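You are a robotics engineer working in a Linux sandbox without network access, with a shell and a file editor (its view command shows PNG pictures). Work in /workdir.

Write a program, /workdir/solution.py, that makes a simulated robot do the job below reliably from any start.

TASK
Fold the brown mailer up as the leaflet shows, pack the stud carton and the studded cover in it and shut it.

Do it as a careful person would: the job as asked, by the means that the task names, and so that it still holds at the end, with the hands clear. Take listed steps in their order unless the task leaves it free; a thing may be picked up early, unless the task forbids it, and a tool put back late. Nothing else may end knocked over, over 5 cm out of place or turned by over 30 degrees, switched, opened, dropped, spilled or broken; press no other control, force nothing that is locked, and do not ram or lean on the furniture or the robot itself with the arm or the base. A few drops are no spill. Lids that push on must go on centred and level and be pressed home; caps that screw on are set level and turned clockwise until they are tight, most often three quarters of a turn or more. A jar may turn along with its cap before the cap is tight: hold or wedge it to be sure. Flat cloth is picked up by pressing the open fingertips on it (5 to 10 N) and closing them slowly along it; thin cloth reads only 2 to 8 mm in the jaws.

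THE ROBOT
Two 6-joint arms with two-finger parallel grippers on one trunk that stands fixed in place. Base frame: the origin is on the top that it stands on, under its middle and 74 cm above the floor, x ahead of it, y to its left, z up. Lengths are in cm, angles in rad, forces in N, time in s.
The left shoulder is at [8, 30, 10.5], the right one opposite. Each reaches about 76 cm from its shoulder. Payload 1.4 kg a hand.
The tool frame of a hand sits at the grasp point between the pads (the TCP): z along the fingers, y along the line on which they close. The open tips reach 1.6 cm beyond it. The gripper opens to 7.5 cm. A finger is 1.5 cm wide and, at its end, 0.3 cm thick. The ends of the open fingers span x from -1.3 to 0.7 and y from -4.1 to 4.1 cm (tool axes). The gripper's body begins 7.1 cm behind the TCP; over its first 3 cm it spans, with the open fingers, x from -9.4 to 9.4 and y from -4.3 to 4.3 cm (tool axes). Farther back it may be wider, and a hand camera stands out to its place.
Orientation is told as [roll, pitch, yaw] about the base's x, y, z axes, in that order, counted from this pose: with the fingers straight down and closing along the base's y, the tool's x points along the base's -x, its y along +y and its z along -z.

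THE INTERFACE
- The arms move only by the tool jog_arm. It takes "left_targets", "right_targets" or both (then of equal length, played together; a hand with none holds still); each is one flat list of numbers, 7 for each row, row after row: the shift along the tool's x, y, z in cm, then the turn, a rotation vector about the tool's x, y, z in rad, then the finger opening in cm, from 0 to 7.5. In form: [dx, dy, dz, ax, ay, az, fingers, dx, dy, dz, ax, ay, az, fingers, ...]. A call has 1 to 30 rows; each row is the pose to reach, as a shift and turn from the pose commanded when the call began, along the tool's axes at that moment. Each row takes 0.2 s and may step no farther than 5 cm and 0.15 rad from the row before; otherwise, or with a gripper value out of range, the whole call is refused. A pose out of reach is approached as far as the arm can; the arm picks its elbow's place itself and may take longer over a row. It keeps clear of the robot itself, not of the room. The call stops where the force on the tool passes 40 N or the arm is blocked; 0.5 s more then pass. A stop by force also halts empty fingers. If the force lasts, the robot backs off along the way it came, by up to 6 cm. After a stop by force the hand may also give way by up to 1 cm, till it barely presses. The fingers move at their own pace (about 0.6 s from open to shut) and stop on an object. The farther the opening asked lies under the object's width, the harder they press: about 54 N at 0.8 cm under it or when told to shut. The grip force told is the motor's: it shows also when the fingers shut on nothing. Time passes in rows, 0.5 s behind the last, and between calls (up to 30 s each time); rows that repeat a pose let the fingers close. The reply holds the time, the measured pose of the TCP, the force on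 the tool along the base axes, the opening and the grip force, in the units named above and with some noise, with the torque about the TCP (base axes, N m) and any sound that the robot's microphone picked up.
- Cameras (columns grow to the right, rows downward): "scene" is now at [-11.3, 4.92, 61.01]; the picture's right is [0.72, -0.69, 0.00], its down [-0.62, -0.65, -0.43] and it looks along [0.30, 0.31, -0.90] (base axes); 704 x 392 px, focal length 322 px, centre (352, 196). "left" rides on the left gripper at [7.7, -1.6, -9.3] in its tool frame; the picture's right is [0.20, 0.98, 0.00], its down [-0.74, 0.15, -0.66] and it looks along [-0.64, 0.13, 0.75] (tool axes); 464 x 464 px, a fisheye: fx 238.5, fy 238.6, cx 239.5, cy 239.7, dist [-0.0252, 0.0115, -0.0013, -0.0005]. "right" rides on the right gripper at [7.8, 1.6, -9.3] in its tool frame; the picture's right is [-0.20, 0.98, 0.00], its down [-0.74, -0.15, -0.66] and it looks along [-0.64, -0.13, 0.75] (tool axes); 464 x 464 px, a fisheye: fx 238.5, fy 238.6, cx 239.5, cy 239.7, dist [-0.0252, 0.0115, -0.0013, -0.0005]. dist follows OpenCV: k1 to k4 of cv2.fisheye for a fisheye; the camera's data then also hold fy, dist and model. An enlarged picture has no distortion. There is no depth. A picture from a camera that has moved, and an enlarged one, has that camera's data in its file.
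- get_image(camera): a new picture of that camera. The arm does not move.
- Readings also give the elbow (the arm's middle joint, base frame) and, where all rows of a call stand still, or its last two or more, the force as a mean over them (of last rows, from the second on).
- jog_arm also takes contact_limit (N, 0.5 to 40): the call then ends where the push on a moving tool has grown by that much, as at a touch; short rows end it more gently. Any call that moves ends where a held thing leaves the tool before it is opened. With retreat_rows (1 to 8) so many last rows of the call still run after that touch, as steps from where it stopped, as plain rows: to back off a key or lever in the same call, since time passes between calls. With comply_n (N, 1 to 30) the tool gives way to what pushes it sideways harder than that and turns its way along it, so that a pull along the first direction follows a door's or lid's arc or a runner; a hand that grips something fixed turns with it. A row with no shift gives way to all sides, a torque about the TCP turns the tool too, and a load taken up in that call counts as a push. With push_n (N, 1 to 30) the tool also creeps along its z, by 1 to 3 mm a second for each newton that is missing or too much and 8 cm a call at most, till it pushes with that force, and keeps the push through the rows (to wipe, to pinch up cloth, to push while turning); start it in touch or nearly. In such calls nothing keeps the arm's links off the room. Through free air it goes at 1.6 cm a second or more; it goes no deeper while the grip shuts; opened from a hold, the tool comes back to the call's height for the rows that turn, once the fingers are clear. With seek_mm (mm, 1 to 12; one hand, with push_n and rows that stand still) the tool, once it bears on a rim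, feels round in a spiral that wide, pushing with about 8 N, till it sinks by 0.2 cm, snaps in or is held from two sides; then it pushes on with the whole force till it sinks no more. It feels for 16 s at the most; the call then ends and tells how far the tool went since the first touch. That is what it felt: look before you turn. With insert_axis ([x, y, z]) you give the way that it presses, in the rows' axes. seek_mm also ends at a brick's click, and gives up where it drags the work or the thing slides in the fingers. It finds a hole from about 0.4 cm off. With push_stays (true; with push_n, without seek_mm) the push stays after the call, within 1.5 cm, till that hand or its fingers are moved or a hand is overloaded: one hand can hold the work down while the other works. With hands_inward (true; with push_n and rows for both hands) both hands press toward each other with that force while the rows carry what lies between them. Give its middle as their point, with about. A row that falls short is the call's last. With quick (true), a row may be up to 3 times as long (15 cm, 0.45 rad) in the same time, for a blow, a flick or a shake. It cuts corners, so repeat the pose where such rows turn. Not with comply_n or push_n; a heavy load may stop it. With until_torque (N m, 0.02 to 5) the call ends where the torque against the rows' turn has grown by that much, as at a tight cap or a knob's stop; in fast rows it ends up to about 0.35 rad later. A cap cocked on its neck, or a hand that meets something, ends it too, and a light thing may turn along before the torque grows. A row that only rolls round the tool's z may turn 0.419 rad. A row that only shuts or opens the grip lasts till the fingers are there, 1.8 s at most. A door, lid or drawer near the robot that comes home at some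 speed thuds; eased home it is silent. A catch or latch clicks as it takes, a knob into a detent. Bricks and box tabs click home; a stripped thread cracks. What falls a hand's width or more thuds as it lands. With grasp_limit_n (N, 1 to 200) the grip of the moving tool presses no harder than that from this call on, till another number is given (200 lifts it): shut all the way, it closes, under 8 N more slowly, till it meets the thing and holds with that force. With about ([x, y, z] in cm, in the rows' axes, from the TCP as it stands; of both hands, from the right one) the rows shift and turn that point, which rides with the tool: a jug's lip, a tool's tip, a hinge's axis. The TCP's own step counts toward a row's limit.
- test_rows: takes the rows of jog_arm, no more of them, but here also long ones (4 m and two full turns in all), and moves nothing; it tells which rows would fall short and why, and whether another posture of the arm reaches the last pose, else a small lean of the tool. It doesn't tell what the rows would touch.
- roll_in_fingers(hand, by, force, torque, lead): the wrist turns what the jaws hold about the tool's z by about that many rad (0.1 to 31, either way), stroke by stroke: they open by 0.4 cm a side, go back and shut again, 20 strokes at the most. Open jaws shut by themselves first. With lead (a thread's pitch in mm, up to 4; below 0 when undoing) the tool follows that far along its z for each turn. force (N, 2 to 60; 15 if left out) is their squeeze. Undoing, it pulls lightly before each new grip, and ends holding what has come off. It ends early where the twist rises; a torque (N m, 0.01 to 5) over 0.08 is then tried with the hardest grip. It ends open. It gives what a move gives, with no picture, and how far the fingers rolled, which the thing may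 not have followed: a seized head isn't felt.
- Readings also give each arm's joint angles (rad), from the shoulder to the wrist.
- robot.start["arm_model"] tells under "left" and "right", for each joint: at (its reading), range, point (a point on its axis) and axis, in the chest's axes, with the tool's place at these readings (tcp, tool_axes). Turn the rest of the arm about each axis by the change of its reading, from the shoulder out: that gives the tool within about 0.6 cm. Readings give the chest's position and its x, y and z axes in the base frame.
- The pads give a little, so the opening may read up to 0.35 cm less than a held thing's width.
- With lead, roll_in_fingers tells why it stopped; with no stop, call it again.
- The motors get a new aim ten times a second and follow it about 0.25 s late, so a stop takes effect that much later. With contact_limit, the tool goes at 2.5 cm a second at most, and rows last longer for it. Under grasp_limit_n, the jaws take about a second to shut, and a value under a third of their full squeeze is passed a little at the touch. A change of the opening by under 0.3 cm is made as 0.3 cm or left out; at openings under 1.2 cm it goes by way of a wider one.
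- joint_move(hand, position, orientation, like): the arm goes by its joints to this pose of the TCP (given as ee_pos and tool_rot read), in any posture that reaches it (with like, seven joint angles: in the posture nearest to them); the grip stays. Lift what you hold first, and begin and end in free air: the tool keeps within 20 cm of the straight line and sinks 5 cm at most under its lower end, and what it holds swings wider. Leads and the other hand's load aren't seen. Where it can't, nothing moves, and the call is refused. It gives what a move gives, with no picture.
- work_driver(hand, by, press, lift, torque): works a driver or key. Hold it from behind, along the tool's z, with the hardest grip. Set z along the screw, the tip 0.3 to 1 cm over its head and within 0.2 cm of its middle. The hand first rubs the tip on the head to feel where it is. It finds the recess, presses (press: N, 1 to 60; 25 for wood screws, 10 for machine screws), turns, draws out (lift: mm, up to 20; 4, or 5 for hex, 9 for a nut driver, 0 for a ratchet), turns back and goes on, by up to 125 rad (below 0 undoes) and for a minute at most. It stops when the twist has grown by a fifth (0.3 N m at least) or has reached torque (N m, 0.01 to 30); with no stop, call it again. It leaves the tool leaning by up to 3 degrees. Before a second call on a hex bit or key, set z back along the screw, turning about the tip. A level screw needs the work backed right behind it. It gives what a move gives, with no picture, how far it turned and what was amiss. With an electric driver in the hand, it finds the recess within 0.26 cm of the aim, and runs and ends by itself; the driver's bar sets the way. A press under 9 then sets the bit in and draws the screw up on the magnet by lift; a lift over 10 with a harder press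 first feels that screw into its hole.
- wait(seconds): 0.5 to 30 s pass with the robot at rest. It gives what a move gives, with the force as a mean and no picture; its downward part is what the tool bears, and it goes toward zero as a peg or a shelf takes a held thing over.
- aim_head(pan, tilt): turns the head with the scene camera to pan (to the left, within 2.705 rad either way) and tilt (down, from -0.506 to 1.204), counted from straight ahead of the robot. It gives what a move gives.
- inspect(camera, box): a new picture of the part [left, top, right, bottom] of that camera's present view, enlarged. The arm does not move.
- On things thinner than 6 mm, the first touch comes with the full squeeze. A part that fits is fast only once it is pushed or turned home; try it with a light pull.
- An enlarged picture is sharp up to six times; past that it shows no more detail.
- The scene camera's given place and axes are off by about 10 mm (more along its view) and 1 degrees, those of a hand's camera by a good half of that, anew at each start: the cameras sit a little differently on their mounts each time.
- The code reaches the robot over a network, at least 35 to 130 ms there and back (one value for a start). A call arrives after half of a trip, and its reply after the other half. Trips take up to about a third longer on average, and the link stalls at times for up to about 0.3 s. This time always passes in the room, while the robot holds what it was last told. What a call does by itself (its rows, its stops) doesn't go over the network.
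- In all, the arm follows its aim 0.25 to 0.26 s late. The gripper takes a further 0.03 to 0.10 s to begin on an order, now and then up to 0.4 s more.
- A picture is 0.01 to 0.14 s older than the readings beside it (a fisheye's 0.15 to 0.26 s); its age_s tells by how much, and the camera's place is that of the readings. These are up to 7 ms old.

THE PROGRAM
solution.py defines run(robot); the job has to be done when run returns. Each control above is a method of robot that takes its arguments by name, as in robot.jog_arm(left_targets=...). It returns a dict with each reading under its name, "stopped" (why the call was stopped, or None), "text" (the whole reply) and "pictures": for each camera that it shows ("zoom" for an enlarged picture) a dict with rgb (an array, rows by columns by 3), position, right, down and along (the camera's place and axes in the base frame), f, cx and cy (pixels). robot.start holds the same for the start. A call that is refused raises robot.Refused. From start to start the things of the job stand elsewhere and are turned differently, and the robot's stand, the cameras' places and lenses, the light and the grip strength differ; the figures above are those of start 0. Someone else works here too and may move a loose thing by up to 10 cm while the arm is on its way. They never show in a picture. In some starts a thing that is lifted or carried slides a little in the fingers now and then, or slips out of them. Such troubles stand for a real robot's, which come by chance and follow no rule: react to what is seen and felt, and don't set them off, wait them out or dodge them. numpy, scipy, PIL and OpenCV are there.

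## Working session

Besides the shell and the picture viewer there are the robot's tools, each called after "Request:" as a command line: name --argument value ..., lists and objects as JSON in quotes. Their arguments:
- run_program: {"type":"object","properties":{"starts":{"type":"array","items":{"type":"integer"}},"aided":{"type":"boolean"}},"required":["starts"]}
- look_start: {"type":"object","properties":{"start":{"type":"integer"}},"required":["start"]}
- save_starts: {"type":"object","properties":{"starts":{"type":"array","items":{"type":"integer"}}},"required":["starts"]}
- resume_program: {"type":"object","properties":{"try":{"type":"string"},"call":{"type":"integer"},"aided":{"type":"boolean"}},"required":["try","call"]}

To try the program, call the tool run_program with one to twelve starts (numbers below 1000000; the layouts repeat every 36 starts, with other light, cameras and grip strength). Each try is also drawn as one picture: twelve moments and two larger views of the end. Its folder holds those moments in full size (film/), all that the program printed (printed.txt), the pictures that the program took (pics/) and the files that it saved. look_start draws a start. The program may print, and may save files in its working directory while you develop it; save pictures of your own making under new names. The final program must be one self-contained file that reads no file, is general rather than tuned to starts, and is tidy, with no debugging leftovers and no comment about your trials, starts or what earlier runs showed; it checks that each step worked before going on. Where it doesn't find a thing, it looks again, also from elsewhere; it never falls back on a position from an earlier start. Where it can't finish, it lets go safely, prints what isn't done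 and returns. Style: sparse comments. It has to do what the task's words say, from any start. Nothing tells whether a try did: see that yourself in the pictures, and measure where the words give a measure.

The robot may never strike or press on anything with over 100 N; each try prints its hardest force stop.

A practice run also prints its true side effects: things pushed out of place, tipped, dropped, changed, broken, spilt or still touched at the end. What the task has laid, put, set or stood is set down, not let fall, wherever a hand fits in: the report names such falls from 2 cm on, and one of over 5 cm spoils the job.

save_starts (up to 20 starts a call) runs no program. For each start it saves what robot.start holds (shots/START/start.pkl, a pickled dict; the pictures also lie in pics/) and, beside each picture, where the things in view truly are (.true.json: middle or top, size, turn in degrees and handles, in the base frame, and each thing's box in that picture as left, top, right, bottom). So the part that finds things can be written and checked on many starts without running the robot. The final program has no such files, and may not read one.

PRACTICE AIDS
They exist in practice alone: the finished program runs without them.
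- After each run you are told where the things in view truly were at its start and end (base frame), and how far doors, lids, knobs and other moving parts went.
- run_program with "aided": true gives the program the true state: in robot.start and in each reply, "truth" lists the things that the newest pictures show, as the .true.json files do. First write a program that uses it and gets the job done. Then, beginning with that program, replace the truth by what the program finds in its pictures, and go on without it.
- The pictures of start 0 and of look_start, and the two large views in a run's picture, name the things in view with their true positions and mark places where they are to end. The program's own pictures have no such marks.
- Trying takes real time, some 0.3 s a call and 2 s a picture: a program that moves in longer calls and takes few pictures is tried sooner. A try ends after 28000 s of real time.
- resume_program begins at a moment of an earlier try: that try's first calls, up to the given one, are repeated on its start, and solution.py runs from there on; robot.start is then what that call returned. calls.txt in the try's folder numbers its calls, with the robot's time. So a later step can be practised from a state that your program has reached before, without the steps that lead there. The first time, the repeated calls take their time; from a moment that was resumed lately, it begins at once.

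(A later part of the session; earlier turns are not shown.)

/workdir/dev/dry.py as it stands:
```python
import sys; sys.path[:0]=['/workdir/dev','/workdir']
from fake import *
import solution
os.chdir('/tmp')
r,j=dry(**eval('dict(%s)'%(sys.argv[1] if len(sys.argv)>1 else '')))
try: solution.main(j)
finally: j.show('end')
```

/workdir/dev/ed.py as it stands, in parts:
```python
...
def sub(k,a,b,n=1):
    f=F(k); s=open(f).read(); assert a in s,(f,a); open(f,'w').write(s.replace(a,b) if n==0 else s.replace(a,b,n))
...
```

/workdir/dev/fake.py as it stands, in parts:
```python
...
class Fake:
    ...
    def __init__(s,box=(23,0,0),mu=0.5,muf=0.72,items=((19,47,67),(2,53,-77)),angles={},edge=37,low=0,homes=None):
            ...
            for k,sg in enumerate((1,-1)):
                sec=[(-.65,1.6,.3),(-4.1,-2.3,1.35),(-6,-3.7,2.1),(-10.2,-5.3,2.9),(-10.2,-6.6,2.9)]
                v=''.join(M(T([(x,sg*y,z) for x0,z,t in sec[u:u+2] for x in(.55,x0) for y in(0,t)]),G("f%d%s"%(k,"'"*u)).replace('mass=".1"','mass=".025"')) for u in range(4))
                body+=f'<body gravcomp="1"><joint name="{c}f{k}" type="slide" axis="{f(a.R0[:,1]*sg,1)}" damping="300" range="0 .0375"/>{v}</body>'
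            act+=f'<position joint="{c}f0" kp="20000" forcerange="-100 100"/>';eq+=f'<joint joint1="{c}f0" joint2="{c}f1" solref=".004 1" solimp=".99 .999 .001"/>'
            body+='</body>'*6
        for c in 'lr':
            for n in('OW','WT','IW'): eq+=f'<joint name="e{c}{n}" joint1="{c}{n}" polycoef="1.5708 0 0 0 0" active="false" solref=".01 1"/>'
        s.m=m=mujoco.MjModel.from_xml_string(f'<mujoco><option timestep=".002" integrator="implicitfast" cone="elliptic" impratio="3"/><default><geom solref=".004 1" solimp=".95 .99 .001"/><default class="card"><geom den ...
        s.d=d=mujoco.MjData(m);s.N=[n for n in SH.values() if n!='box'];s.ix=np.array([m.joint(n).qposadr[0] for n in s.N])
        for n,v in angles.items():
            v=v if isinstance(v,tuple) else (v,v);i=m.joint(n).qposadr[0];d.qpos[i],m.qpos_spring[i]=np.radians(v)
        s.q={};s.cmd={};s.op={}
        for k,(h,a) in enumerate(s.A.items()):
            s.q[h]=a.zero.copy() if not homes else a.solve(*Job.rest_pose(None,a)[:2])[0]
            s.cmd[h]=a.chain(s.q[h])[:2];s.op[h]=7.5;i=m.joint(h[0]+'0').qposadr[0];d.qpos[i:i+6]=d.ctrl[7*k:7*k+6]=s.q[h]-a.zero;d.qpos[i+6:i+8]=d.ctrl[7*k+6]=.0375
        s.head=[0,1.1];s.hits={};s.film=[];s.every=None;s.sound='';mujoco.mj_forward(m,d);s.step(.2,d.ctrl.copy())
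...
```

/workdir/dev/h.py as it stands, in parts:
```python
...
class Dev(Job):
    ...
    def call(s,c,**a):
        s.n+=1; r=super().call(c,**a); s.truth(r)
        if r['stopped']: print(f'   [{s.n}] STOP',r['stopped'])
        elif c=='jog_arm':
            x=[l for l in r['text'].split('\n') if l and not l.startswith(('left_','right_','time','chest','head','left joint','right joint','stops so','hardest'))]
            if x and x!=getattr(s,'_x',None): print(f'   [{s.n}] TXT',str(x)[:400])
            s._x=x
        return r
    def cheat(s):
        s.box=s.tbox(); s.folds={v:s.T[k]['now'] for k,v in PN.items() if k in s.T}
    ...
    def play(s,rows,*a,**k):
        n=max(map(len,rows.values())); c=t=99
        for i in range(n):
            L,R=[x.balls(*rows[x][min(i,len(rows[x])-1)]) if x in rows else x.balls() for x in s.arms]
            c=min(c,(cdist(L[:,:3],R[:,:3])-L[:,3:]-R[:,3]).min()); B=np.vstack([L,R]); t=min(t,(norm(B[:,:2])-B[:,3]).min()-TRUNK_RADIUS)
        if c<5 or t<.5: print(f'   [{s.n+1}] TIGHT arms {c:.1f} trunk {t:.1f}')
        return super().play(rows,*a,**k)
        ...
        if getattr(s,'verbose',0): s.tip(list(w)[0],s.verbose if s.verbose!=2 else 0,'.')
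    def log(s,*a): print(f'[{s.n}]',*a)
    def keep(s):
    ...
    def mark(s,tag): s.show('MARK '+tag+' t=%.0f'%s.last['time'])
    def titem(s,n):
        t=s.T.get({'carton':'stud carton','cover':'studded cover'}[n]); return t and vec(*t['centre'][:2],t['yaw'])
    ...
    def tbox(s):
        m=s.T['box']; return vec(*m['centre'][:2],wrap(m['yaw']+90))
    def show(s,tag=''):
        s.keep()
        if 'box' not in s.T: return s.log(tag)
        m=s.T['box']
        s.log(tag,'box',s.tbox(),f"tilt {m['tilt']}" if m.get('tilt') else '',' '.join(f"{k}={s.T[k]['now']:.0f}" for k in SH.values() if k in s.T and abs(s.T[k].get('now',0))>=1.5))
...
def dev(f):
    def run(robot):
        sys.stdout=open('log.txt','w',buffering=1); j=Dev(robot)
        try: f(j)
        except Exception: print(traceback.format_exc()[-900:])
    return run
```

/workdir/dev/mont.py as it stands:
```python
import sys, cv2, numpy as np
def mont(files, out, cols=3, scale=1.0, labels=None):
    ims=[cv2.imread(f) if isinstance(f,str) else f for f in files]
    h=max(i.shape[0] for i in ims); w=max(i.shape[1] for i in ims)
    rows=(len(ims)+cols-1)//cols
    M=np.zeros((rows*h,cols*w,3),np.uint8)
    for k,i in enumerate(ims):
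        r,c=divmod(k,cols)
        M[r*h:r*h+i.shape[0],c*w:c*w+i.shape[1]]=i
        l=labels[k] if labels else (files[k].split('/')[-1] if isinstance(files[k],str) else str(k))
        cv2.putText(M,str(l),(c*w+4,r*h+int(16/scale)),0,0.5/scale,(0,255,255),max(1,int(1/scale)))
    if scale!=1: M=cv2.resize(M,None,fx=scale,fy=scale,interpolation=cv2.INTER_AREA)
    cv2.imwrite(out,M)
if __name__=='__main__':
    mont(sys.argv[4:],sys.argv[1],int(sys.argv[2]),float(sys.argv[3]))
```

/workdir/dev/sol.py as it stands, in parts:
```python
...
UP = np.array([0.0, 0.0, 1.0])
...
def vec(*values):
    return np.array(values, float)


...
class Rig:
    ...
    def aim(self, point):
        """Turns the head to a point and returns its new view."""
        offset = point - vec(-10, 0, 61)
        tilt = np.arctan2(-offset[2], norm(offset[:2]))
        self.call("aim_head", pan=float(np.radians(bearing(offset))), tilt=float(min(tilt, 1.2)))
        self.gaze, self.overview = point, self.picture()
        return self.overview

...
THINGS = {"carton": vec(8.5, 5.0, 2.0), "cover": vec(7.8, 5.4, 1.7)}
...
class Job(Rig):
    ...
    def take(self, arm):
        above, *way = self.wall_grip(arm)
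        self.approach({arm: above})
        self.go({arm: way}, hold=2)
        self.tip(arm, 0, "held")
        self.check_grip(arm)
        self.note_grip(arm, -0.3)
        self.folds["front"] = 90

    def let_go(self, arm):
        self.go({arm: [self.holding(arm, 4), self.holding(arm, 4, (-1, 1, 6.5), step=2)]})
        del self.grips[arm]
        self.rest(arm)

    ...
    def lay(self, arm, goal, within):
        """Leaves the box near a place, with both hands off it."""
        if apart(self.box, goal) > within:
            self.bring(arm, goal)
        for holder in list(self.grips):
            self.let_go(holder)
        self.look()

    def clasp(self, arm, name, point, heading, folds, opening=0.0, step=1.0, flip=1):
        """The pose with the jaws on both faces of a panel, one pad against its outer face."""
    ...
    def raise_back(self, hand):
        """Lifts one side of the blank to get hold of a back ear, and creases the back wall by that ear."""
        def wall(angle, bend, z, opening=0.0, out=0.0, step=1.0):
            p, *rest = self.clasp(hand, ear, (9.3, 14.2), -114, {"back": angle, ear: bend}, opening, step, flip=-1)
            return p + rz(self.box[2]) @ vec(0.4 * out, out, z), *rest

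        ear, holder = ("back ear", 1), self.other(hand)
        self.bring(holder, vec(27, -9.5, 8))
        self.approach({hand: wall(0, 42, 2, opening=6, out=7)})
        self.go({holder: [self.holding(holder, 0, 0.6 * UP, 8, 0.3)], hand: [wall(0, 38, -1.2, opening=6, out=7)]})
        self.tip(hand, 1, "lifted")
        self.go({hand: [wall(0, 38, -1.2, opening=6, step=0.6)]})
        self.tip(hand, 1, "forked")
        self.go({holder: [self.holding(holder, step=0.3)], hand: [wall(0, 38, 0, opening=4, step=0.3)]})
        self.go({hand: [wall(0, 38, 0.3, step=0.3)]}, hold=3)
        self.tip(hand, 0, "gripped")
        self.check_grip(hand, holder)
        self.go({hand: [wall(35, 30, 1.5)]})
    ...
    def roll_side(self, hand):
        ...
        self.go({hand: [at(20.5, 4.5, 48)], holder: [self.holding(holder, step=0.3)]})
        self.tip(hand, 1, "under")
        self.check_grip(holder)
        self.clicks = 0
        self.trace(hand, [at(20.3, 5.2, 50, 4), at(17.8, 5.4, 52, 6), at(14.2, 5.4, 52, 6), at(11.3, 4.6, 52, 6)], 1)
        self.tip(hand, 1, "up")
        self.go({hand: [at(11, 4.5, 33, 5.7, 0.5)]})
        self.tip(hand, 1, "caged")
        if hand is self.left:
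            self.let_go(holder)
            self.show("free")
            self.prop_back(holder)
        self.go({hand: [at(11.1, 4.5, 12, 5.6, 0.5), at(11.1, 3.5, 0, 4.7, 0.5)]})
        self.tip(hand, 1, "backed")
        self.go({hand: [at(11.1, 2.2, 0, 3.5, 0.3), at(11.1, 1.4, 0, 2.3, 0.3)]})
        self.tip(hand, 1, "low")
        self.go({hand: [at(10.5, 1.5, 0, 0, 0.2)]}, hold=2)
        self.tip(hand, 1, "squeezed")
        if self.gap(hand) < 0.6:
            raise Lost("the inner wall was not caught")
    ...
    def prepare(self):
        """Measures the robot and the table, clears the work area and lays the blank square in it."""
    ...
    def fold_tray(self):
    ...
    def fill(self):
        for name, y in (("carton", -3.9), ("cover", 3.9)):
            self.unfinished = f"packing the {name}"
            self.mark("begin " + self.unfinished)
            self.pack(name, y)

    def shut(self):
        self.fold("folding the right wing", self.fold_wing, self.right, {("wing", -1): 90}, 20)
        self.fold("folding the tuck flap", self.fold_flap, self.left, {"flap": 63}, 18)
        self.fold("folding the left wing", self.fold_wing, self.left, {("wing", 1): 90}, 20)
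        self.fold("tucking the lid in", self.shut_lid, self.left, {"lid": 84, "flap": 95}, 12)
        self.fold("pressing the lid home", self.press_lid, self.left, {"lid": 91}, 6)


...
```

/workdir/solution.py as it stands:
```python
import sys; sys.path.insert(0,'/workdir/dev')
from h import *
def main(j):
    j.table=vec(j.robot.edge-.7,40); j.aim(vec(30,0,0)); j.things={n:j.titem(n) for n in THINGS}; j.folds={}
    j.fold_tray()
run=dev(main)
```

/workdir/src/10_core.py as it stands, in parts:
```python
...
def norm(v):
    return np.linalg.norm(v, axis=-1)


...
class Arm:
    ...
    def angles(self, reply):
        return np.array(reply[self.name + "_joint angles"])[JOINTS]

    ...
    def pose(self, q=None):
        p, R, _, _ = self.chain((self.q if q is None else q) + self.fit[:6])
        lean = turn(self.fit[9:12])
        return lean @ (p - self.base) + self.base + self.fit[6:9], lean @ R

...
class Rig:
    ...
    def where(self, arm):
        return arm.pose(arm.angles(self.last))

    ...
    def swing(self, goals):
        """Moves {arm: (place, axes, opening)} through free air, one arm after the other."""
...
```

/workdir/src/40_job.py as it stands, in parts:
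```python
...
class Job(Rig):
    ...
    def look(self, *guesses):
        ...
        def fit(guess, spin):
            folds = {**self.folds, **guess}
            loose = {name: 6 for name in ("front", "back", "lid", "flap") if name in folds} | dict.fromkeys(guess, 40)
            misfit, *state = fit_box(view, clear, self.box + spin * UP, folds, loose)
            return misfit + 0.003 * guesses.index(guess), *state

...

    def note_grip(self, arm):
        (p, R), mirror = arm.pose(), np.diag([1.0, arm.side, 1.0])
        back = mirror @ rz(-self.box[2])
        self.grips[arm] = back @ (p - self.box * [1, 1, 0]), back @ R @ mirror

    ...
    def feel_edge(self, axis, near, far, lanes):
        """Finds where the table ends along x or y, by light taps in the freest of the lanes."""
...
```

View /workdir/viz/a.png

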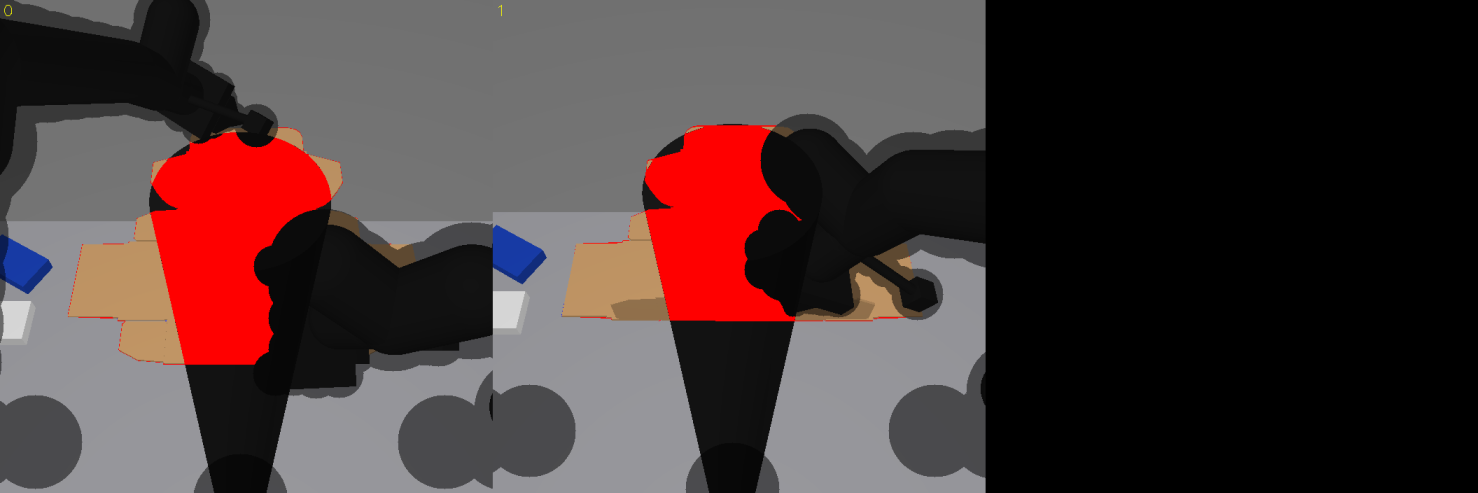

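```bash
cd /workdir; python3 - <<'E'
import sys; sys.path.insert(0,'/workdir/dev')
from ed import *
sub('dev/fake.py','size=".025 .25" pos="0 0 .25"','size=".03 .06" pos="0 0 .06"')
sub('40',"def note_grip(self, arm):","def note_grip(self, arm, press=0.0):")
sub('40',"back @ (p - self.box * [1, 1, 0]), back","back @ (p - vec(*self.box[:2], press)), back")
sub('48',"self.note_grip(arm, -0.3)","self.note_grip(arm, press=0.3)")
sub('40',"misfit + 0.003 * guesses.index(guess), *state","misfit * (1.5 if spin else 1) + 0.003 * guesses.index(guess), *state")
E
time timeout 550 python3 dev/dry.py "box=(28,-1,0),edge=38.2,items=((30,31,60),(21,31,-90))" 2>&1 | cut -c1-200 | tail -n +14
```

```text
[17] LOOK 0.007 err [ 0.02 -0.04  0.11] moved [ 0.02 -0.34  0.01] FW=86/89 0.8s
[17] t=46.6 begin raising the back wall box [26.5 -1.3 -0.1]  FW=89
        hits r.f0/FW:12.4 r.f0'/FW:8.5 r.f1/FW:12.0 r.f1'/FW:5.8
[19] LOOK 0.008 err [ 0.05 -0.07  0.05] moved [-0.35 -0.07 -0.05] FW=86/90 0.5s
[21] t=53.7 lifted tip [12.07 20.43  1.19] F[0, 0, 0] op 6.0 box [26.7 -9.8  8. ] tilt 6 FW=90 rBE=2 rOW=2 rWT=3
        hits r.f0/FW:13.7 r.f1/FW:13.6 r.f1'/FW:7.6 r.f0'/FW:8.2
[22] t=56.8 forked tip [ 9.29 13.43  1.21] F[0, 0, 0] op 6.0 box [26.7 -9.9  8.1] tilt 5 FW=88 lBE=14 rBE=3 rOW=2
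        hits r.f0/FW:3.4 r.f0'/FW:0.5 r.f1/FW:3.3 r.f1'/FW:0.5 l.f0/lBE:0.4
[24] t=60.8 gripped tip [ 9.32 13.57  2.52] F[0, 0, 0] op 0.26 box [27.  -9.5  7.7]  FW=90 lBE=38
        hits r.f0/FW:12.8 r.f0'/FW:2.0 r.f1/FW:13.4 r.f1'/FW:1.8 l.f0/lBE:8.3 l.f1/lBE:6.7
[25] t=62.7 35 box [27.  -9.5  7.4] tilt 6 FW=96 BW=29 lBE=31
        hits r.f0/FW:11.1 r.f1/FW:10.1 l.f0/lBE:12.2 l.f1/lBE:7.3 r.f0'/FW:4.1 r.f1'/FW:5.5
[28] t=70.6 (65, 22, 2.3) tip [ 6.23 13.87  5.89] F[0, 0, 0] op 0.23 box [ 23.   -7.1 -12.4] tilt 10 FW=83 BW=50 lBE=40
        hits r.f0/FW:2.2 r.f1/FW:2.1 l.f0/lBE:13.0 l.f1/lBE:12.7
[29] t=72.3 (90, 0, 2.6) tip [ 6.17 14.25  5.95] F[0, 0, 0] op 0.24 box [ 22.7  -7.2 -16.6] tilt 16 FW=83 BW=74 lBE=25
        hits l.f0/lBE:12.0 l.f1/lBE:12.3
[30] t=74.2 (115, -24, 1.6) tip [ 6.19 13.81  5.33] F[0, 0, 0] op 0.22 box [ 21.4  -7.8 -18.3] tilt 15 FW=83 BW=98 LID=4
        hits l.f0/lBE:13.0 l.f1/lBE:11.8
[31] t=75.3 (132, -24, 0.5) tip [ 5.14 13.76  4.14] F[0, 0, 0] op 0.2 box [ 21.7  -9.1 -11.1] tilt 8 FW=83 BW=120 lBE=-9 LID=7 lWG=2
        hits l.f0/lBE:13.1 l.f1/lBE:9.3 l.f1''/lWG:2.4 l.f1'''/lWG:2.4
[32] t=76.4 (148, -22, 0.3) tip [ 4.15 13.74  3.56] F[0, 0, 0] op 0.23 box [21.6 -9.7 -8.8] tilt 6 FW=83 BW=138 lBE=-12 rBE=-7 LID=9 lWG=4
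        hits l.f0/lBE:13.7 l.f1/lBE:10.3 l.f1''/lWG:2.7 l.f1'''/lWG:2.7
[38] LOOK 0.007 err [-0.   -0.05  0.01] moved [ -6.35   3.42 -35.14] FW=86/83 BW=80/79 0.9s
[38] t=92.2 begin folding the right ears box [ 20.3  -6.1 -27.2]  FW=83 BW=79 lBE=9
        hits l.f0/lBE:14.2 l.f1/lBE:11.0 l.f1''/lWG:2.1 l.f1'''/lWG:2.1
[40] LOOK 0.002 err [-0.01 -0.01 -0.06] moved [-0.01  0.03 -0.06] FW=86/83 BW=80/79 0.5s
[41] t=100.6 held tip [-6.08  6.48  3.28] F[0, 0, 0] op 0.27 box [ 20.4  -6.2 -27.1]  FW=90 BW=79 lBE=9
        hits l.f1/FW:8.7 l.f0/FW:11.8
[43] LOOK 0.003 err [0.03 0.07 0.01] moved [0.03 0.07 0.11] FW=90/89 BW=80/79 0.5s
[46] t=115.9 back ear tip [3.64 7.67 3.08] F[0, 0, 0] op -0.0 box [27.1  1.  19.1]  FW=90 BW=73 lBE=9 rBE=129
        hits l.f0/FW:13.9 l.f1/FW:18.2 l.f0'/FW:6.2 l.f1'/FW:6.3 r.f1/rBE:1.1 r.f0/rBE:3.0
[50] t=131.8 front ear tip [-3.13  7.71  2.76] F[0, 0, 0] op -0.0 box [26.6  1.  18. ]  FW=90 BW=79 rFE=133 lBE=9 rBE=75
        hits l.f0/FW:12.3 l.f1/FW:14.4 r.f0/rBE:1.2 l.f0'/FW:6.6 l.f1'/FW:6.3 r.f0/rFE:2.3
[53] LOOK 0.004 err [ 0.04 -0.02  0.07] moved [-0.09  0.41  0.26] FW=90/89 BW=80/80 rBE=75/75 1.2s
[53] t=137.0 begin folding the left ears box [26.9  1.  18.3]  FW=89 BW=80 rFE=79 lBE=9 rBE=75
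        hits l.f0/FW:11.7 l.f1/FW:12.3 r.f0/rFE:1.1 l.f0'/FW:6.3 l.f1'/FW:6.8
[56] LOOK 0.006 err [ 0.01 -0.05  0.11] moved [-0.02 -0.04  0.04] FW=90/83 BW=80/80 0.5s
[58] LOOK 0.004 err [ 0.02 -0.08  0.09] moved [ 0.01 -0.02 -0.02] FW=90/83 BW=80/80 0.5s
[59] t=151.0 held tip [-6.1   6.49  3.3 ] F[0, 0, 0] op 0.27 box [26.9  1.  18.5]  FW=90 BW=80 rFE=79 lBE=9 rBE=75
        hits l.f0/FW:1.4 l.f1/FW:1.4 r.f0/FW:7.8 r.f1/FW:7.0
[61] LOOK 0.006 err [ 0.12 -0.1  -0.23] moved [ 0.22 -0.3  -0.93] FW=90/90 BW=80/80 0.5s
[64] t=166.3 back ear tip [3.57 7.8  2.84] F[0, 0, 0] op -0.0 box [27.3 -7.6 -9.7]  FW=90 BW=73 rFE=79 lBE=130 rBE=75
        hits r.f0/FW:13.2 r.f1/FW:14.6 r.f0'/FW:7.8 r.f1'/FW:7.6 l.f0/lBE:0.3 l.f1/lBE:2.6
[68] t=182.8 front ear tip [-3.27  7.65  2.71] F[0, 0, 0] op -0.0 box [26.9 -7.5 -8.6]  FW=90 BW=80 lFE=137 rFE=79 lBE=76 rBE=75
        hits r.f0/FW:14.2 r.f1/FW:12.3 l.f1/lBE:1.3 r.f0'/FW:5.3 r.f1'/FW:7.2 l.f0/lFE:0.1 l.f1/lFE:2.0
[71] LOOK 0.003 err [ 0.06 -0.02  0.  ] moved [-0.06 -0.22  0.13] FW=90/90 BW=80/80 lBE=75/76 1.2s
[71] t=188.4 begin rolling the left side wall box [27.1 -7.5 -8.8]  FW=90 BW=80 lFE=81 rFE=79 lBE=76 rBE=75
        hits r.f0/FW:13.5 r.f1/FW:10.7 r.f0'/FW:4.6 l.f1/lFE:1.7 r.f1'/FW:6.9
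[73] LOOK 0.004 err [ 0.01 -0.09  0.04] moved [-0.09  0.31  0.54] FW=90/90 BW=80/80 0.5s
[75] t=194.1 rolled box [26.8 -6.7 -7. ] tilt 10 FW=89 BW=80 lFE=81 rFE=79 lBE=76 rBE=75 rOW=10
        hits r.f0/FW:13.0 r.f1/FW:13.3 r.f1'/FW:6.7 r.f0'/FW:8.8
[77] t=197.7 under tip [-0.8  20.52  4.49] F[0, 0, 0] op -0.0 box [26.8 -6.5 -7.1] tilt 1 FW=89 BW=80 lFE=81 rFE=79 lBE=76 rBE=75 lOW=20 lWT=14 lIW=12
        hits r.f0/FW:10.9 r.f0'/FW:7.3 r.f1/FW:10.4 r.f1'/FW:6.8 l.f1/lIW:0.4
[81] t=202.5 up tip [-0.71 11.33  4.62] F[0, 0, 0] op 6.0 box [26.7 -6.8 -7.6] tilt 1 FW=90 BW=79 lFE=89 rFE=79 lBE=88 rBE=75 lOW=86 lWT=34 lIW=28
        hits r.f0/FW:14.3 r.f1/FW:11.6 l.f1/lIW:0.7 r.f1'/FW:0.1 l.f0/lOW:1.6
[82] t=204.4 caged tip [-0.67 11.03  4.63] F[0, 0, 0] op 5.71 box [26.8 -6.8 -7.7] tilt 1 FW=89 BW=80 lFE=90 rFE=79 lBE=89 rBE=75 lOW=89 lWT=45 lIW=38
        hits r.f0/FW:13.8 r.f1/FW:14.3 l.f0/lOW:1.4 l.f1/lIW:0.5
[84] t=211.0 free box [26.9 -7.  -7.4]  FW=84 BW=80 lFE=89 rFE=79 lBE=89 rBE=75 lOW=88 lWT=45 lIW=38
        hits r.f0/FW:1.5 r.f1/FW:1.4 l.f0/lOW:0.4 l.f1/lIW:0.5
[86] t=216.6 propped tip [6.56 8.5  8.02] F[0, 0, 0] op -0.0 box [26.9 -7.1 -7.4]  FW=83 BW=90 lFE=89 rFE=79 lBE=89 rBE=75 lOW=87 lWT=45 lIW=38 LID=5
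        hits l.f0/lOW:0.4 l.f1/lIW:0.4 r.palm/rWG:0.1 r.f0/LID:0.3
[87] t=219.7 backed tip [-0.67 10.98  3.69] F[0, 0, 0] op 4.71 box [26.9 -7.1 -7.4]  FW=83 BW=91 lFE=89 rFE=79 lBE=89 rBE=75 lOW=86 lWT=69 lIW=64 LID=5
        hits r.f0/LID:0.2 l.f0/lOW:0.5 l.f1/lIW:0.6 r.f1/LID:0.0
[88] t=222.0 low tip [-0.67 10.77  1.49] F[0, 0, 0] op 2.31 box [26.8 -7.  -7.8]  FW=84 BW=90 lFE=89 rFE=79 lBE=90 rBE=75 lOW=89 lWT=85 lIW=80 LID=4
        hits r.f0/LID:0.2 r.f1/LID:0.1 l.f0/lOW:0.9 l.f1/lIW:0.7 l.f0''/lOW:0.2
[89] t=224.1 squeezed tip [-0.8  10.95  1.47] F[0, 0, 0] op 0.88 box [26.7 -6.7 -7.8]  FW=84 BW=89 lFE=90 rFE=79 lBE=90 rBE=75 lOW=90 lWT=90 lIW=90 LID=4
        hits r.f0/LID:1.2 l.f0''/lOW:8.8 l.f1/lIW:7.7 l.f0'/lOW:7.8 l.f0/lOW:9.6 l.f1'/lIW:8.1 l.f1''/lIW:8.3
[91] t=227.1 held clicks 1 tip [-0.84 10.52  2.62] F[0, 0, 0] op 0.87 box [26.6 -6.7 -7.9]  FW=84 BW=89 lFE=90 rFE=79 lBE=90 rBE=75 lOW=90 lWT=90 lIW=90 LID=4
        hits l.f0/lOW:10.7 l.f0'/lOW:11.6 l.f0''/lOW:7.3 l.f1/lIW:11.3 l.f1'/lIW:10.6 l.f1''/lIW:4.4 r.f0/LID:0.8
[94] LOOK 0.004 err [ 0.23 -0.01 -0.26] moved [-0.18 -0.03 -0.7 ] FW=90/84 BW=84/84 1.2s
[94] t=230.7 begin rolling the right side wall box [26.5 -6.7 -7.9] tilt 1 FW=84 BW=84 lFE=90 rFE=79 lBE=90 rBE=75 lOW=90 lWT=90 lIW=90
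        hits l.f0/lOW:10.8 l.f0'/lOW:11.3 l.f1/lIW:11.2 l.f1'/lIW:11.2
[96] LOOK 0.004 err [ 0.15  0.02 -0.08] moved [0.05 0.12 0.92] FW=90/84 BW=84/84 0.5s
[98] t=238.6 rolled box [26.9  7.4  8.4] tilt 10 FW=84 BW=84 lFE=90 rFE=79 lBE=90 rBE=75 lOW=90 lWT=90 lIW=90
        hits l.f0/lOW:11.4 l.f0'/lOW:12.2 l.f1/lIW:11.4 l.f1'/lIW:11.8 l.f1''/lIW:1.1 l.f0''/lOW:1.9
[100] t=242.2 under tip [-0.79 20.52  4.5 ] F[0, 0, 0] op -0.0 box [27.1  7.2  8.7] tilt 1 FW=84 BW=84 lFE=90 rFE=79 lBE=90 rBE=75 lOW=90 rOW=21 lWT=90 rWT=12 lIW=90 rIW=10
        hits l.f0/lOW:11.1 l.f0'/lOW:12.0 l.f0''/lOW:2.0 l.f1/lIW:11.0 l.f1'/lIW:11.8 l.f1''/lIW:1.2 r.f0/rIW:0.5
[104] t=247.2 up tip [-0.76 11.36  4.52] F[0, 0, 0] op 6.01 box [27.1  7.3  9. ] tilt 1 FW=84 BW=84 lFE=90 rFE=89 lBE=90 rBE=89 lOW=90 rOW=86 lWT=90 rWT=34 lIW=90 rIW=29
        hits l.f0/lOW:12.9 l.f0'/lOW:13.0 l.f0''/lOW:2.8 l.f1/lIW:11.6 l.f1'/lIW:12.0 l.f1''/lIW:1.6 r.f0/rIW:0.8 r.f1/rWT:1.1 r.f1/rOW:3.7
[105] t=249.1 caged tip [-0.68 11.06  4.58] F[0, 0, 0] op 5.71 box [27.2  7.3  9. ] tilt 1 FW=84 BW=84 lFE=90 rFE=90 lBE=90 rBE=90 lOW=90 rOW=90 lWT=90 rWT=44 lIW=90 rIW=39
        hits l.f0/lOW:10.7 l.f0'/lOW:11.6 l.f0''/lOW:1.9 l.f1/lIW:11.0 l.f1'/lIW:10.8 l.f1''/lIW:1.0 r.f0/rIW:0.9 r.f1/rOW:1.3
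   [106] TIGHT arms -0.2 trunk 6.9
[106] t=252.2 backed tip [-0.71 11.09  3.64] F[0, 0, 0] op 4.71 box [27.2  7.2  8.9] tilt 1 FW=84 BW=84 lFE=90 rFE=89 lBE=90 rBE=89 lOW=90 rOW=89 lWT=90 rWT=67 lIW=90 rIW=65
        hits l.f0/lOW:10.7 l.f0'/lOW:11.7 l.f0''/lOW:1.9 l.f1/lIW:11.0 l.f1'/lIW:11.6 l.f1''/lIW:0.9 r.f1/rOW:1.5 r.f0/rIW:1.0
   [107] TIGHT arms -0.1 trunk 6.9
[107] t=254.5 low tip [-0.76 11.05  1.32] F[0, 0, 0] op 2.31 box [27.3  7.2  8.9] tilt 1 FW=84 BW=84 lFE=90 rFE=90 lBE=90 rBE=90 lOW=90 rOW=90 lWT=90 rWT=84 lIW=90 rIW=83
        hits l.f0/lOW:11.0 l.f0'/lOW:11.5 l.f0''/lOW:2.1 l.f1/lIW:10.9 l.f1'/lIW:11.4 l.f1''/lIW:1.2 r.f1/rOW:1.1 r.f0/rIW:1.3 r.f1'/rOW:1.9 r.f1''/rOW:2.8
   [108] TIGHT arms 1.1 trunk 7.3
[108] t=256.6 squeezed tip [-0.73 10.98  1.48] F[0, 0, 0] op 0.88 box [27.2  7.1  8.9] tilt 1 FW=84 BW=84 lFE=90 rFE=90 lBE=90 rBE=90 lOW=90 rOW=90 lWT=90 rWT=90 lIW=90 rIW=90
        hits l.f0/lOW:10.7 l.f0'/lOW:11.4 l.f1/lIW:11.3 l.f1'/lIW:11.0 l.f1''/lIW:1.0 r.f1/rOW:6.9 r.f1'/rOW:7.6 r.f1''/rOW:8.1 l.f0''/lOW:2.0 r.f0/rIW:7.6 r.f0'/rIW:7.4 r.f0''/rIW:7.0
   [109] TIGHT arms 1.6 trunk 7.5
   [110] TIGHT arms 1.6 trunk 7.5
[110] t=259.6 held clicks 1 tip [-0.69 10.56  2.7 ] F[0, 0, 0] op 0.86 box [27.3  7.1  8.8] tilt 1 FW=84 BW=84 lFE=90 rFE=90 lBE=90 rBE=90 lOW=90 rOW=90 lWT=90 rWT=90 lIW=90 rIW=90
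        hits l.f0/lOW:11.1 l.f0'/lOW:11.9 l.f0''/lOW:2.2 l.f1/lIW:11.1 l.f1'/lIW:11.8 l.f1''/lIW:1.2 r.f1/rOW:11.0 r.f1'/rOW:11.0 r.f1''/rOW:6.9 r.f0/rIW:10.8 r.f0'/rIW:10.9 r.f0''/rIW:5.8
[111] LOOK 0.003 err [ 0.18  0.01 -0.34] moved [ 0.43 -0.01 -0.46] FW=90/84 BW=85/84 1.2s
[111] t=259.6 end box [27.3  7.1  8.8] tilt 1 FW=84 BW=84 lFE=90 rFE=90 lBE=90 rBE=90 lOW=90 rOW=90 lWT=90 rWT=90 lIW=90 rIW=90
real	0m30.568s
user	0m32.017s
sys	0m0.352s
```

```bash
cd /workdir; python3 - <<'E'
import sys; sys.path.insert(0,'/workdir/dev')
from ed import *
sub('50','''        if hand is self.left:
            self.let_go(holder)
            self.show("free")
''','''        self.let_go(holder)
        self.show("free")
        if hand is self.left:
''')
sub('50',"0.6 * UP, 8, 0.3","0.6 * UP, 9, 0.3")
sub('dev/h.py','''    def log(s,*a)''','''    def swing(s,g):
        super().swing(g)
        for a in g:
            d=s.where(a)[0]-a.pose()[0]
            if norm(d)>.6: print(f'   [{s.n}] SAG {a.name[0]}',d,np.degrees(a.angles(s.last)-a.q))
    def log(s,*a)''')
sub('dev/h.py',"if c<5 or t<.5:","if c<2 or t<0:")
E
cat > solution.py <<'E'
import sys; sys.path.insert(0,'/workdir/dev')
from h import *
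def main(j):
    j.aim(vec(30,0,0)); j.things={n:j.titem(n) for n in THINGS}; j.folds={k:v for k,v in j.folds.items() if v>5}
    sol.find_thing=lambda v,n,*a:(1,j.titem(n))
    j.table=vec(j.feel_edge(0, 32, 54, range(-32, 33, 4)),j.feel_edge(1, 33.5, 44, range(22, 31, 2))); print(j.table)
    j.fill(); j.shut()
run=dev(main)
E
sed -i "s/self.rep(arm); self.log(self.last\[arm.name + \"_finger_force\"\])/self.rep(arm)/" src/45_pack.py
time timeout 550 python3 dev/dry.py "box=(27,7,8),edge=38.2,items=((30,31,60),(21,31,-90)),angles=TRAY" 2>&1 | grep -v hits | sed 's/lFE=.*rIW=90//' | cut -c1-200
```

```text
     r p [ 42.98 -31.93  -1.23] dp [-0.02  0.07 -0.03] dR [0. 0. 0.] F [0, 0, 0] op 0.0
     r p [ 37.5  -32.     0.17] dp [ 0.01 -0.    1.37] dR [ 0.  -0.5 -0.1] F [0, 0, 0] op -0.0
     r p [ 40.23 -31.96  -1.23] dp [-0.02  0.04 -0.03] dR [ 0.1  0.  -0.1] F [0, 0, 0] op 0.0
     r p [ 39.19 -31.91  -1.06] dp [0.32 0.09 0.14] dR [ 0.  -0.7  0. ] F [0, 0, 0] op -0.0
     r p [ 38.2  -31.95   0.17] dp [0.02 0.05 1.37] dR [ 0.1 -0.6 -0.1] F [0, 0, 0] op 0.0
     l p [25.99 38.73 -0.  ] dp [-0.01 -0.02  1.2 ] dR [ 0. -0.  0.] F [0, 0, 0] op 0.0
     l p [25.98 41.37 -0.  ] dp [-0.02 -0.    1.2 ] dR [ 0.  -0.   0.1] F [0, 0, 0] op -0.0
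     l p [25.98 42.68 -0.  ] dp [-0.01 -0.01  1.2 ] dR [ 0.  -0.   0.2] F [0, 0, 0] op -0.0
     l p [25.99 43.33 -0.  ] dp [-0.01 -0.01  1.2 ] dR [ 0.  -0.   0.2] F [0, 0, 0] op -0.0
[37.69 42.84]
[24] t=41.8 begin packing the carton box [27.  7.  8.]  FW=84 BW=84 lFE=89 rFE=89 lBE=89 rBE=89 lOW=89 rOW=89 lWT=80 rWT=80 lIW=80 rIW=80
[26] LOOK 0.001 err [ 0.03 -0.02 -0.01] moved [ 0.03 -0.02 -0.01] FW=87/84 BW=84/84 0.5s
[27] t=48.6 held tip [-2.01 10.47  3.96] F[0, 0, 0] op 0.84 box [27.1  7.1  8.1]  FW=84 BW=85 
[29] LOOK 0.003 err [ 0.19 -0.02 -0.27] moved [ 0.09  0.08 -0.07] FW=90/84 BW=84/84 0.5s
[32] LOOK 0.006 err [ 0.09  0.   -0.1 ] moved [-0.09  0.02  0.08] FW=90/84 BW=84/84 0.5s
[35] carton 1 [30. 31. 60.] err 0.0 0.0 0
[38] hand carton 1 [30. 31. 60.] err 0.0 0.0 0
     l p [30.13 31.05  0.24] dp [0.13 0.06 0.11] dR [ 0.5 -0.4 -0. ] F [0, 0, 0] op 4.97
     l p [28.34 -7.93  0.56] dp [-0.05 -0.07  0.26] dR [-0.2 -0.3  0. ] F [0, 0, 0] op 4.97
[53] LOOK 0.006 err [ 0.07  0.05 -0.04] moved [-0.03 -0.05  0.25] FW=90/84 BW=84/84 0.7s
[56] carton 1 [28.3 -8.   0.2] err 0.0 0.0 0
[56] t=81.3 begin packing the cover box [27.9 -4.   0.3]  FW=84 BW=84 
[57] LOOK 0.005 err [ 0.05  0.05 -0.03] moved [-0.01  0.    0.01] FW=90/84 BW=84/84 0.5s
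[60] cover 1 [ 21.  31. -90.] err 0.0 0.0 0
[63] hand cover 1 [ 21.  31. -90.] err 0.0 0.0 0
     l p [20.96 31.09  0.24] dp [-0.02  0.11  0.12] dR [ 0.5  0.  -0.3] F [0, 0, 0] op 5.37
     l p [28.33 -0.17  0.56] dp [ 0.01 -0.05  0.3 ] dR [-0.2 -0.3  0.1] F [0, 0, 0] op 5.37
[78] LOOK 0.006 err [ 0.09  0.08 -0.07] moved [ 0.04  0.03 -0.14] FW=90/84 BW=84/84 0.7s
[81] cover 1 [  28.3   -0.2 -179.7] err 0.0 0.0 0
[81] t=107.5 begin folding the right wing box [27.9 -4.   0.2]  FW=84 BW=84 
[83] LOOK 0.032 err [ 0.09  0.12 -0.11] moved [-0.01  0.04 -0.04] FW=90/84 BW=84/84 0.5s
[84] t=114.3 held tip [-2.05 10.46  3.97] F[0, 0, 0] op 0.84 box [28. -4.  0.]  FW=84 BW=84 
[86] LOOK 0.005 err [ 0.03  0.09 -0.17] moved [-0.07 -0.01 -0.47] FW=90/84 BW=84/84 0.5s
[88] t=126.2 poked tip [ 2.4   8.72 11.7 ] F[0, 0, 0] op 6.0 box [28.   6.4 -5.4]  FW=84 BW=90  LID=13 rWG=105
[93] t=136.0 pinched tip [ 3.83  6.21 11.88] F[0, 0, 0] op 2.33 box [27.9  6.4 -5.9]  FW=84 BW=87  LID=7 rWG=149
[96] LOOK 0.007 err [ 0.1   0.06 -0.28] moved [-0.24  0.07 -0.21] FW=90/84 BW=91/84 rWG=87/88 1.0s
[96] t=142.6 begin folding the tuck flap box [27.6  6.  -6.4]  FW=84 BW=84  LID=9 rWG=88
[99] LOOK 0.016 err [ 0.05  0.02 -0.88] moved [ 0.05 -0.04 -0.5 ] FW=90/84 BW=91/84 0.5s
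[101] LOOK 0.017 err [-0.02 -0.09 -0.84] moved [-0.07 -0.1   0.04] FW=90/84 BW=91/84 0.5s
[102] t=154.4 held tip [-1.98 10.55  4.02] F[0, 0, 0] op 0.84 box [27.8  6.  -7.1]  FW=84 BW=84  LID=9 rWG=88
[104] LOOK 0.058 err [ 0.08 -0.04 -0.39] moved [-0.02  0.06  0.01] FW=90/84 BW=91/84 0.5s
[106] t=166.3 clasped tip [ 6.32  6.67 21.4 ] F[0, 0, 0] op 0.24 box [27.8 -6.1  6.2]  FW=84 BW=86  LID=5 rWG=88
[112] t=178.2 turned tip [ 3.39  6.99 17.04] F[0, 0, 0] op 0.23 box [28.1 -5.9  6. ]  FW=84 BW=84  LID=10 rWG=88 FLAP=109
[116] LOOK 0.008 err [ 0.02 -0.13 -0.39] moved [-0.06 -0.19 -0.1 ] FW=90/84 BW=90/84 FLAP=66/64 1.1s
[116] t=188.9 begin folding the left wing box [27.9 -6.   6.3]  FW=84 BW=84  LID=9 rWG=88 FLAP=64
[118] LOOK 0.008 err [ 0.03 -0.15 -0.36] moved [ 0.03 -0.05  0.04] FW=90/84 BW=90/84 FLAP=66/64 0.5s
[120] t=199.0 poked tip [ 2.35  8.67 11.74] F[0, 0, 0] op 6.0 box [28.2 -6.   5.8]  FW=84 BW=84  LID=9 lWG=106 rWG=88 FLAP=64
[125] t=208.8 pinched tip [ 3.94  6.23 11.96] F[0, 0, 0] op 2.33 box [28.1 -5.9  6.1]  FW=84 BW=88  LID=5 lWG=152 rWG=88 FLAP=64
[128] LOOK 0.004 err [ 0.09 -0.17  0.  ] moved [0.06 0.18 0.36] FW=90/84 BW=91/84 FLAP=67/64 lWG=88/90 1.2s
[128] t=215.4 begin tucking the lid in box [28.  -5.7  6.4]  FW=84 BW=84  LID=9 lWG=90 rWG=88 FLAP=64
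[131] LOOK 0.016 err [ 0.1  -0.04  0.25] moved [0.01 0.13 0.25] FW=90/84 BW=91/84 FLAP=67/64 0.5s
[133] LOOK 0.016 err [ 0.11 -0.04  0.31] moved [ 0.02 -0.    0.06] FW=90/84 BW=91/84 FLAP=67/64 0.6s
[134] t=226.4 poke tip [ 7.28  0.89 17.79] F[0, 0, 0] op 4.71 box [28.1 -5.7  6.3]  FW=84 BW=84  LID=10 lWG=90 rWG=88 FLAP=99
[143] t=240.6 pressed tip [-0.16  0.1   7.8 ] F[0, 0, 0] op 7.01 box [28.9 -5.8  6.9]  FW=84 BW=91  LID=79 lWG=90 rWG=88 FLAP=96
[146] LOOK 0.015 err [0.01 0.03 0.14] moved [ 0.81 -0.03  0.38] FW=90/84 BW=90/90 FLAP=95/95 LID=84/79 1.2s
[146] t=246.6 begin pressing the lid home box [28.9 -5.8  6.9]  FW=84 BW=90  LID=79 lWG=90 rWG=88 FLAP=95
[148] LOOK 0.014 err [0.01 0.02 0.1 ] moved [ 0.01 -0.   -0.04] FW=90/84 BW=90/89 LID=84/78 0.6s
[150] t=259.0 home tip [-3.09 -1.6   8.04] F[0, 0, 0] op -0.0 box [28.9 -6.2  7.5]  FW=84 BW=90  LID=81 lWG=90 rWG=88 FLAP=94
[153] LOOK 0.015 err [0.05 0.03 0.19] moved [ 0.04 -0.4   0.56] FW=90/84 BW=90/89 LID=91/80 1.1s
[153] t=265.2 end box [28.9 -6.2  7.4]  FW=84 BW=89  LID=80 lWG=90 rWG=88 FLAP=94
real	0m43.267s
user	0m46.382s
sys	0m0.461s
```

```bash
cd /workdir; cat > dev/s_all.py <<'E'
import sys; sys.path.insert(0,'/workdir/dev')
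from h import *
def main(j):
    j.snap=lambda *a,**k:None
    j.prepare(); j.mark(f'{len(j.sightings)} {j.res[42:].std():.2f}')
    j.fold_tray(); j.fill(); j.shut(); j.mark('done')
run=dev(main)
E
cp dev/s_all.py solution.py; python3 - <<'E'
import sys; sys.path.insert(0,'/workdir/dev')
from ed import *
sub('dev/h.py',"        if r['stopped']: print","        s.watch(c)\n        if r['stopped']: print")
sub('dev/h.py',"    def cheat(s):","""    def watch(s,c):
        now={n:s.titem(n) for n in THINGS}; now['box']=s.tbox() if 'box' in s.T else None; was=s.__dict__.get('was',{})
        for n,p in now.items():
            if p is not None and was.get(n) is not None and norm((p-was[n])[:2])>1.5 and min(s.where(a)[0][2] for a in s.arms)>4.5 and s.__dict__.get('wasz',0)>4.5: print(f'   [{s.n}] MOVED',n,was[n],p)
        s.was=now; s.wasz=min(s.where(a)[0][2] for a in s.arms)
    def cheat(s):""")
import h
E
python3 -m pyflakes dev/sol.py 2>&1 | head
```

```text
python3.13: No module named pyflakes
```

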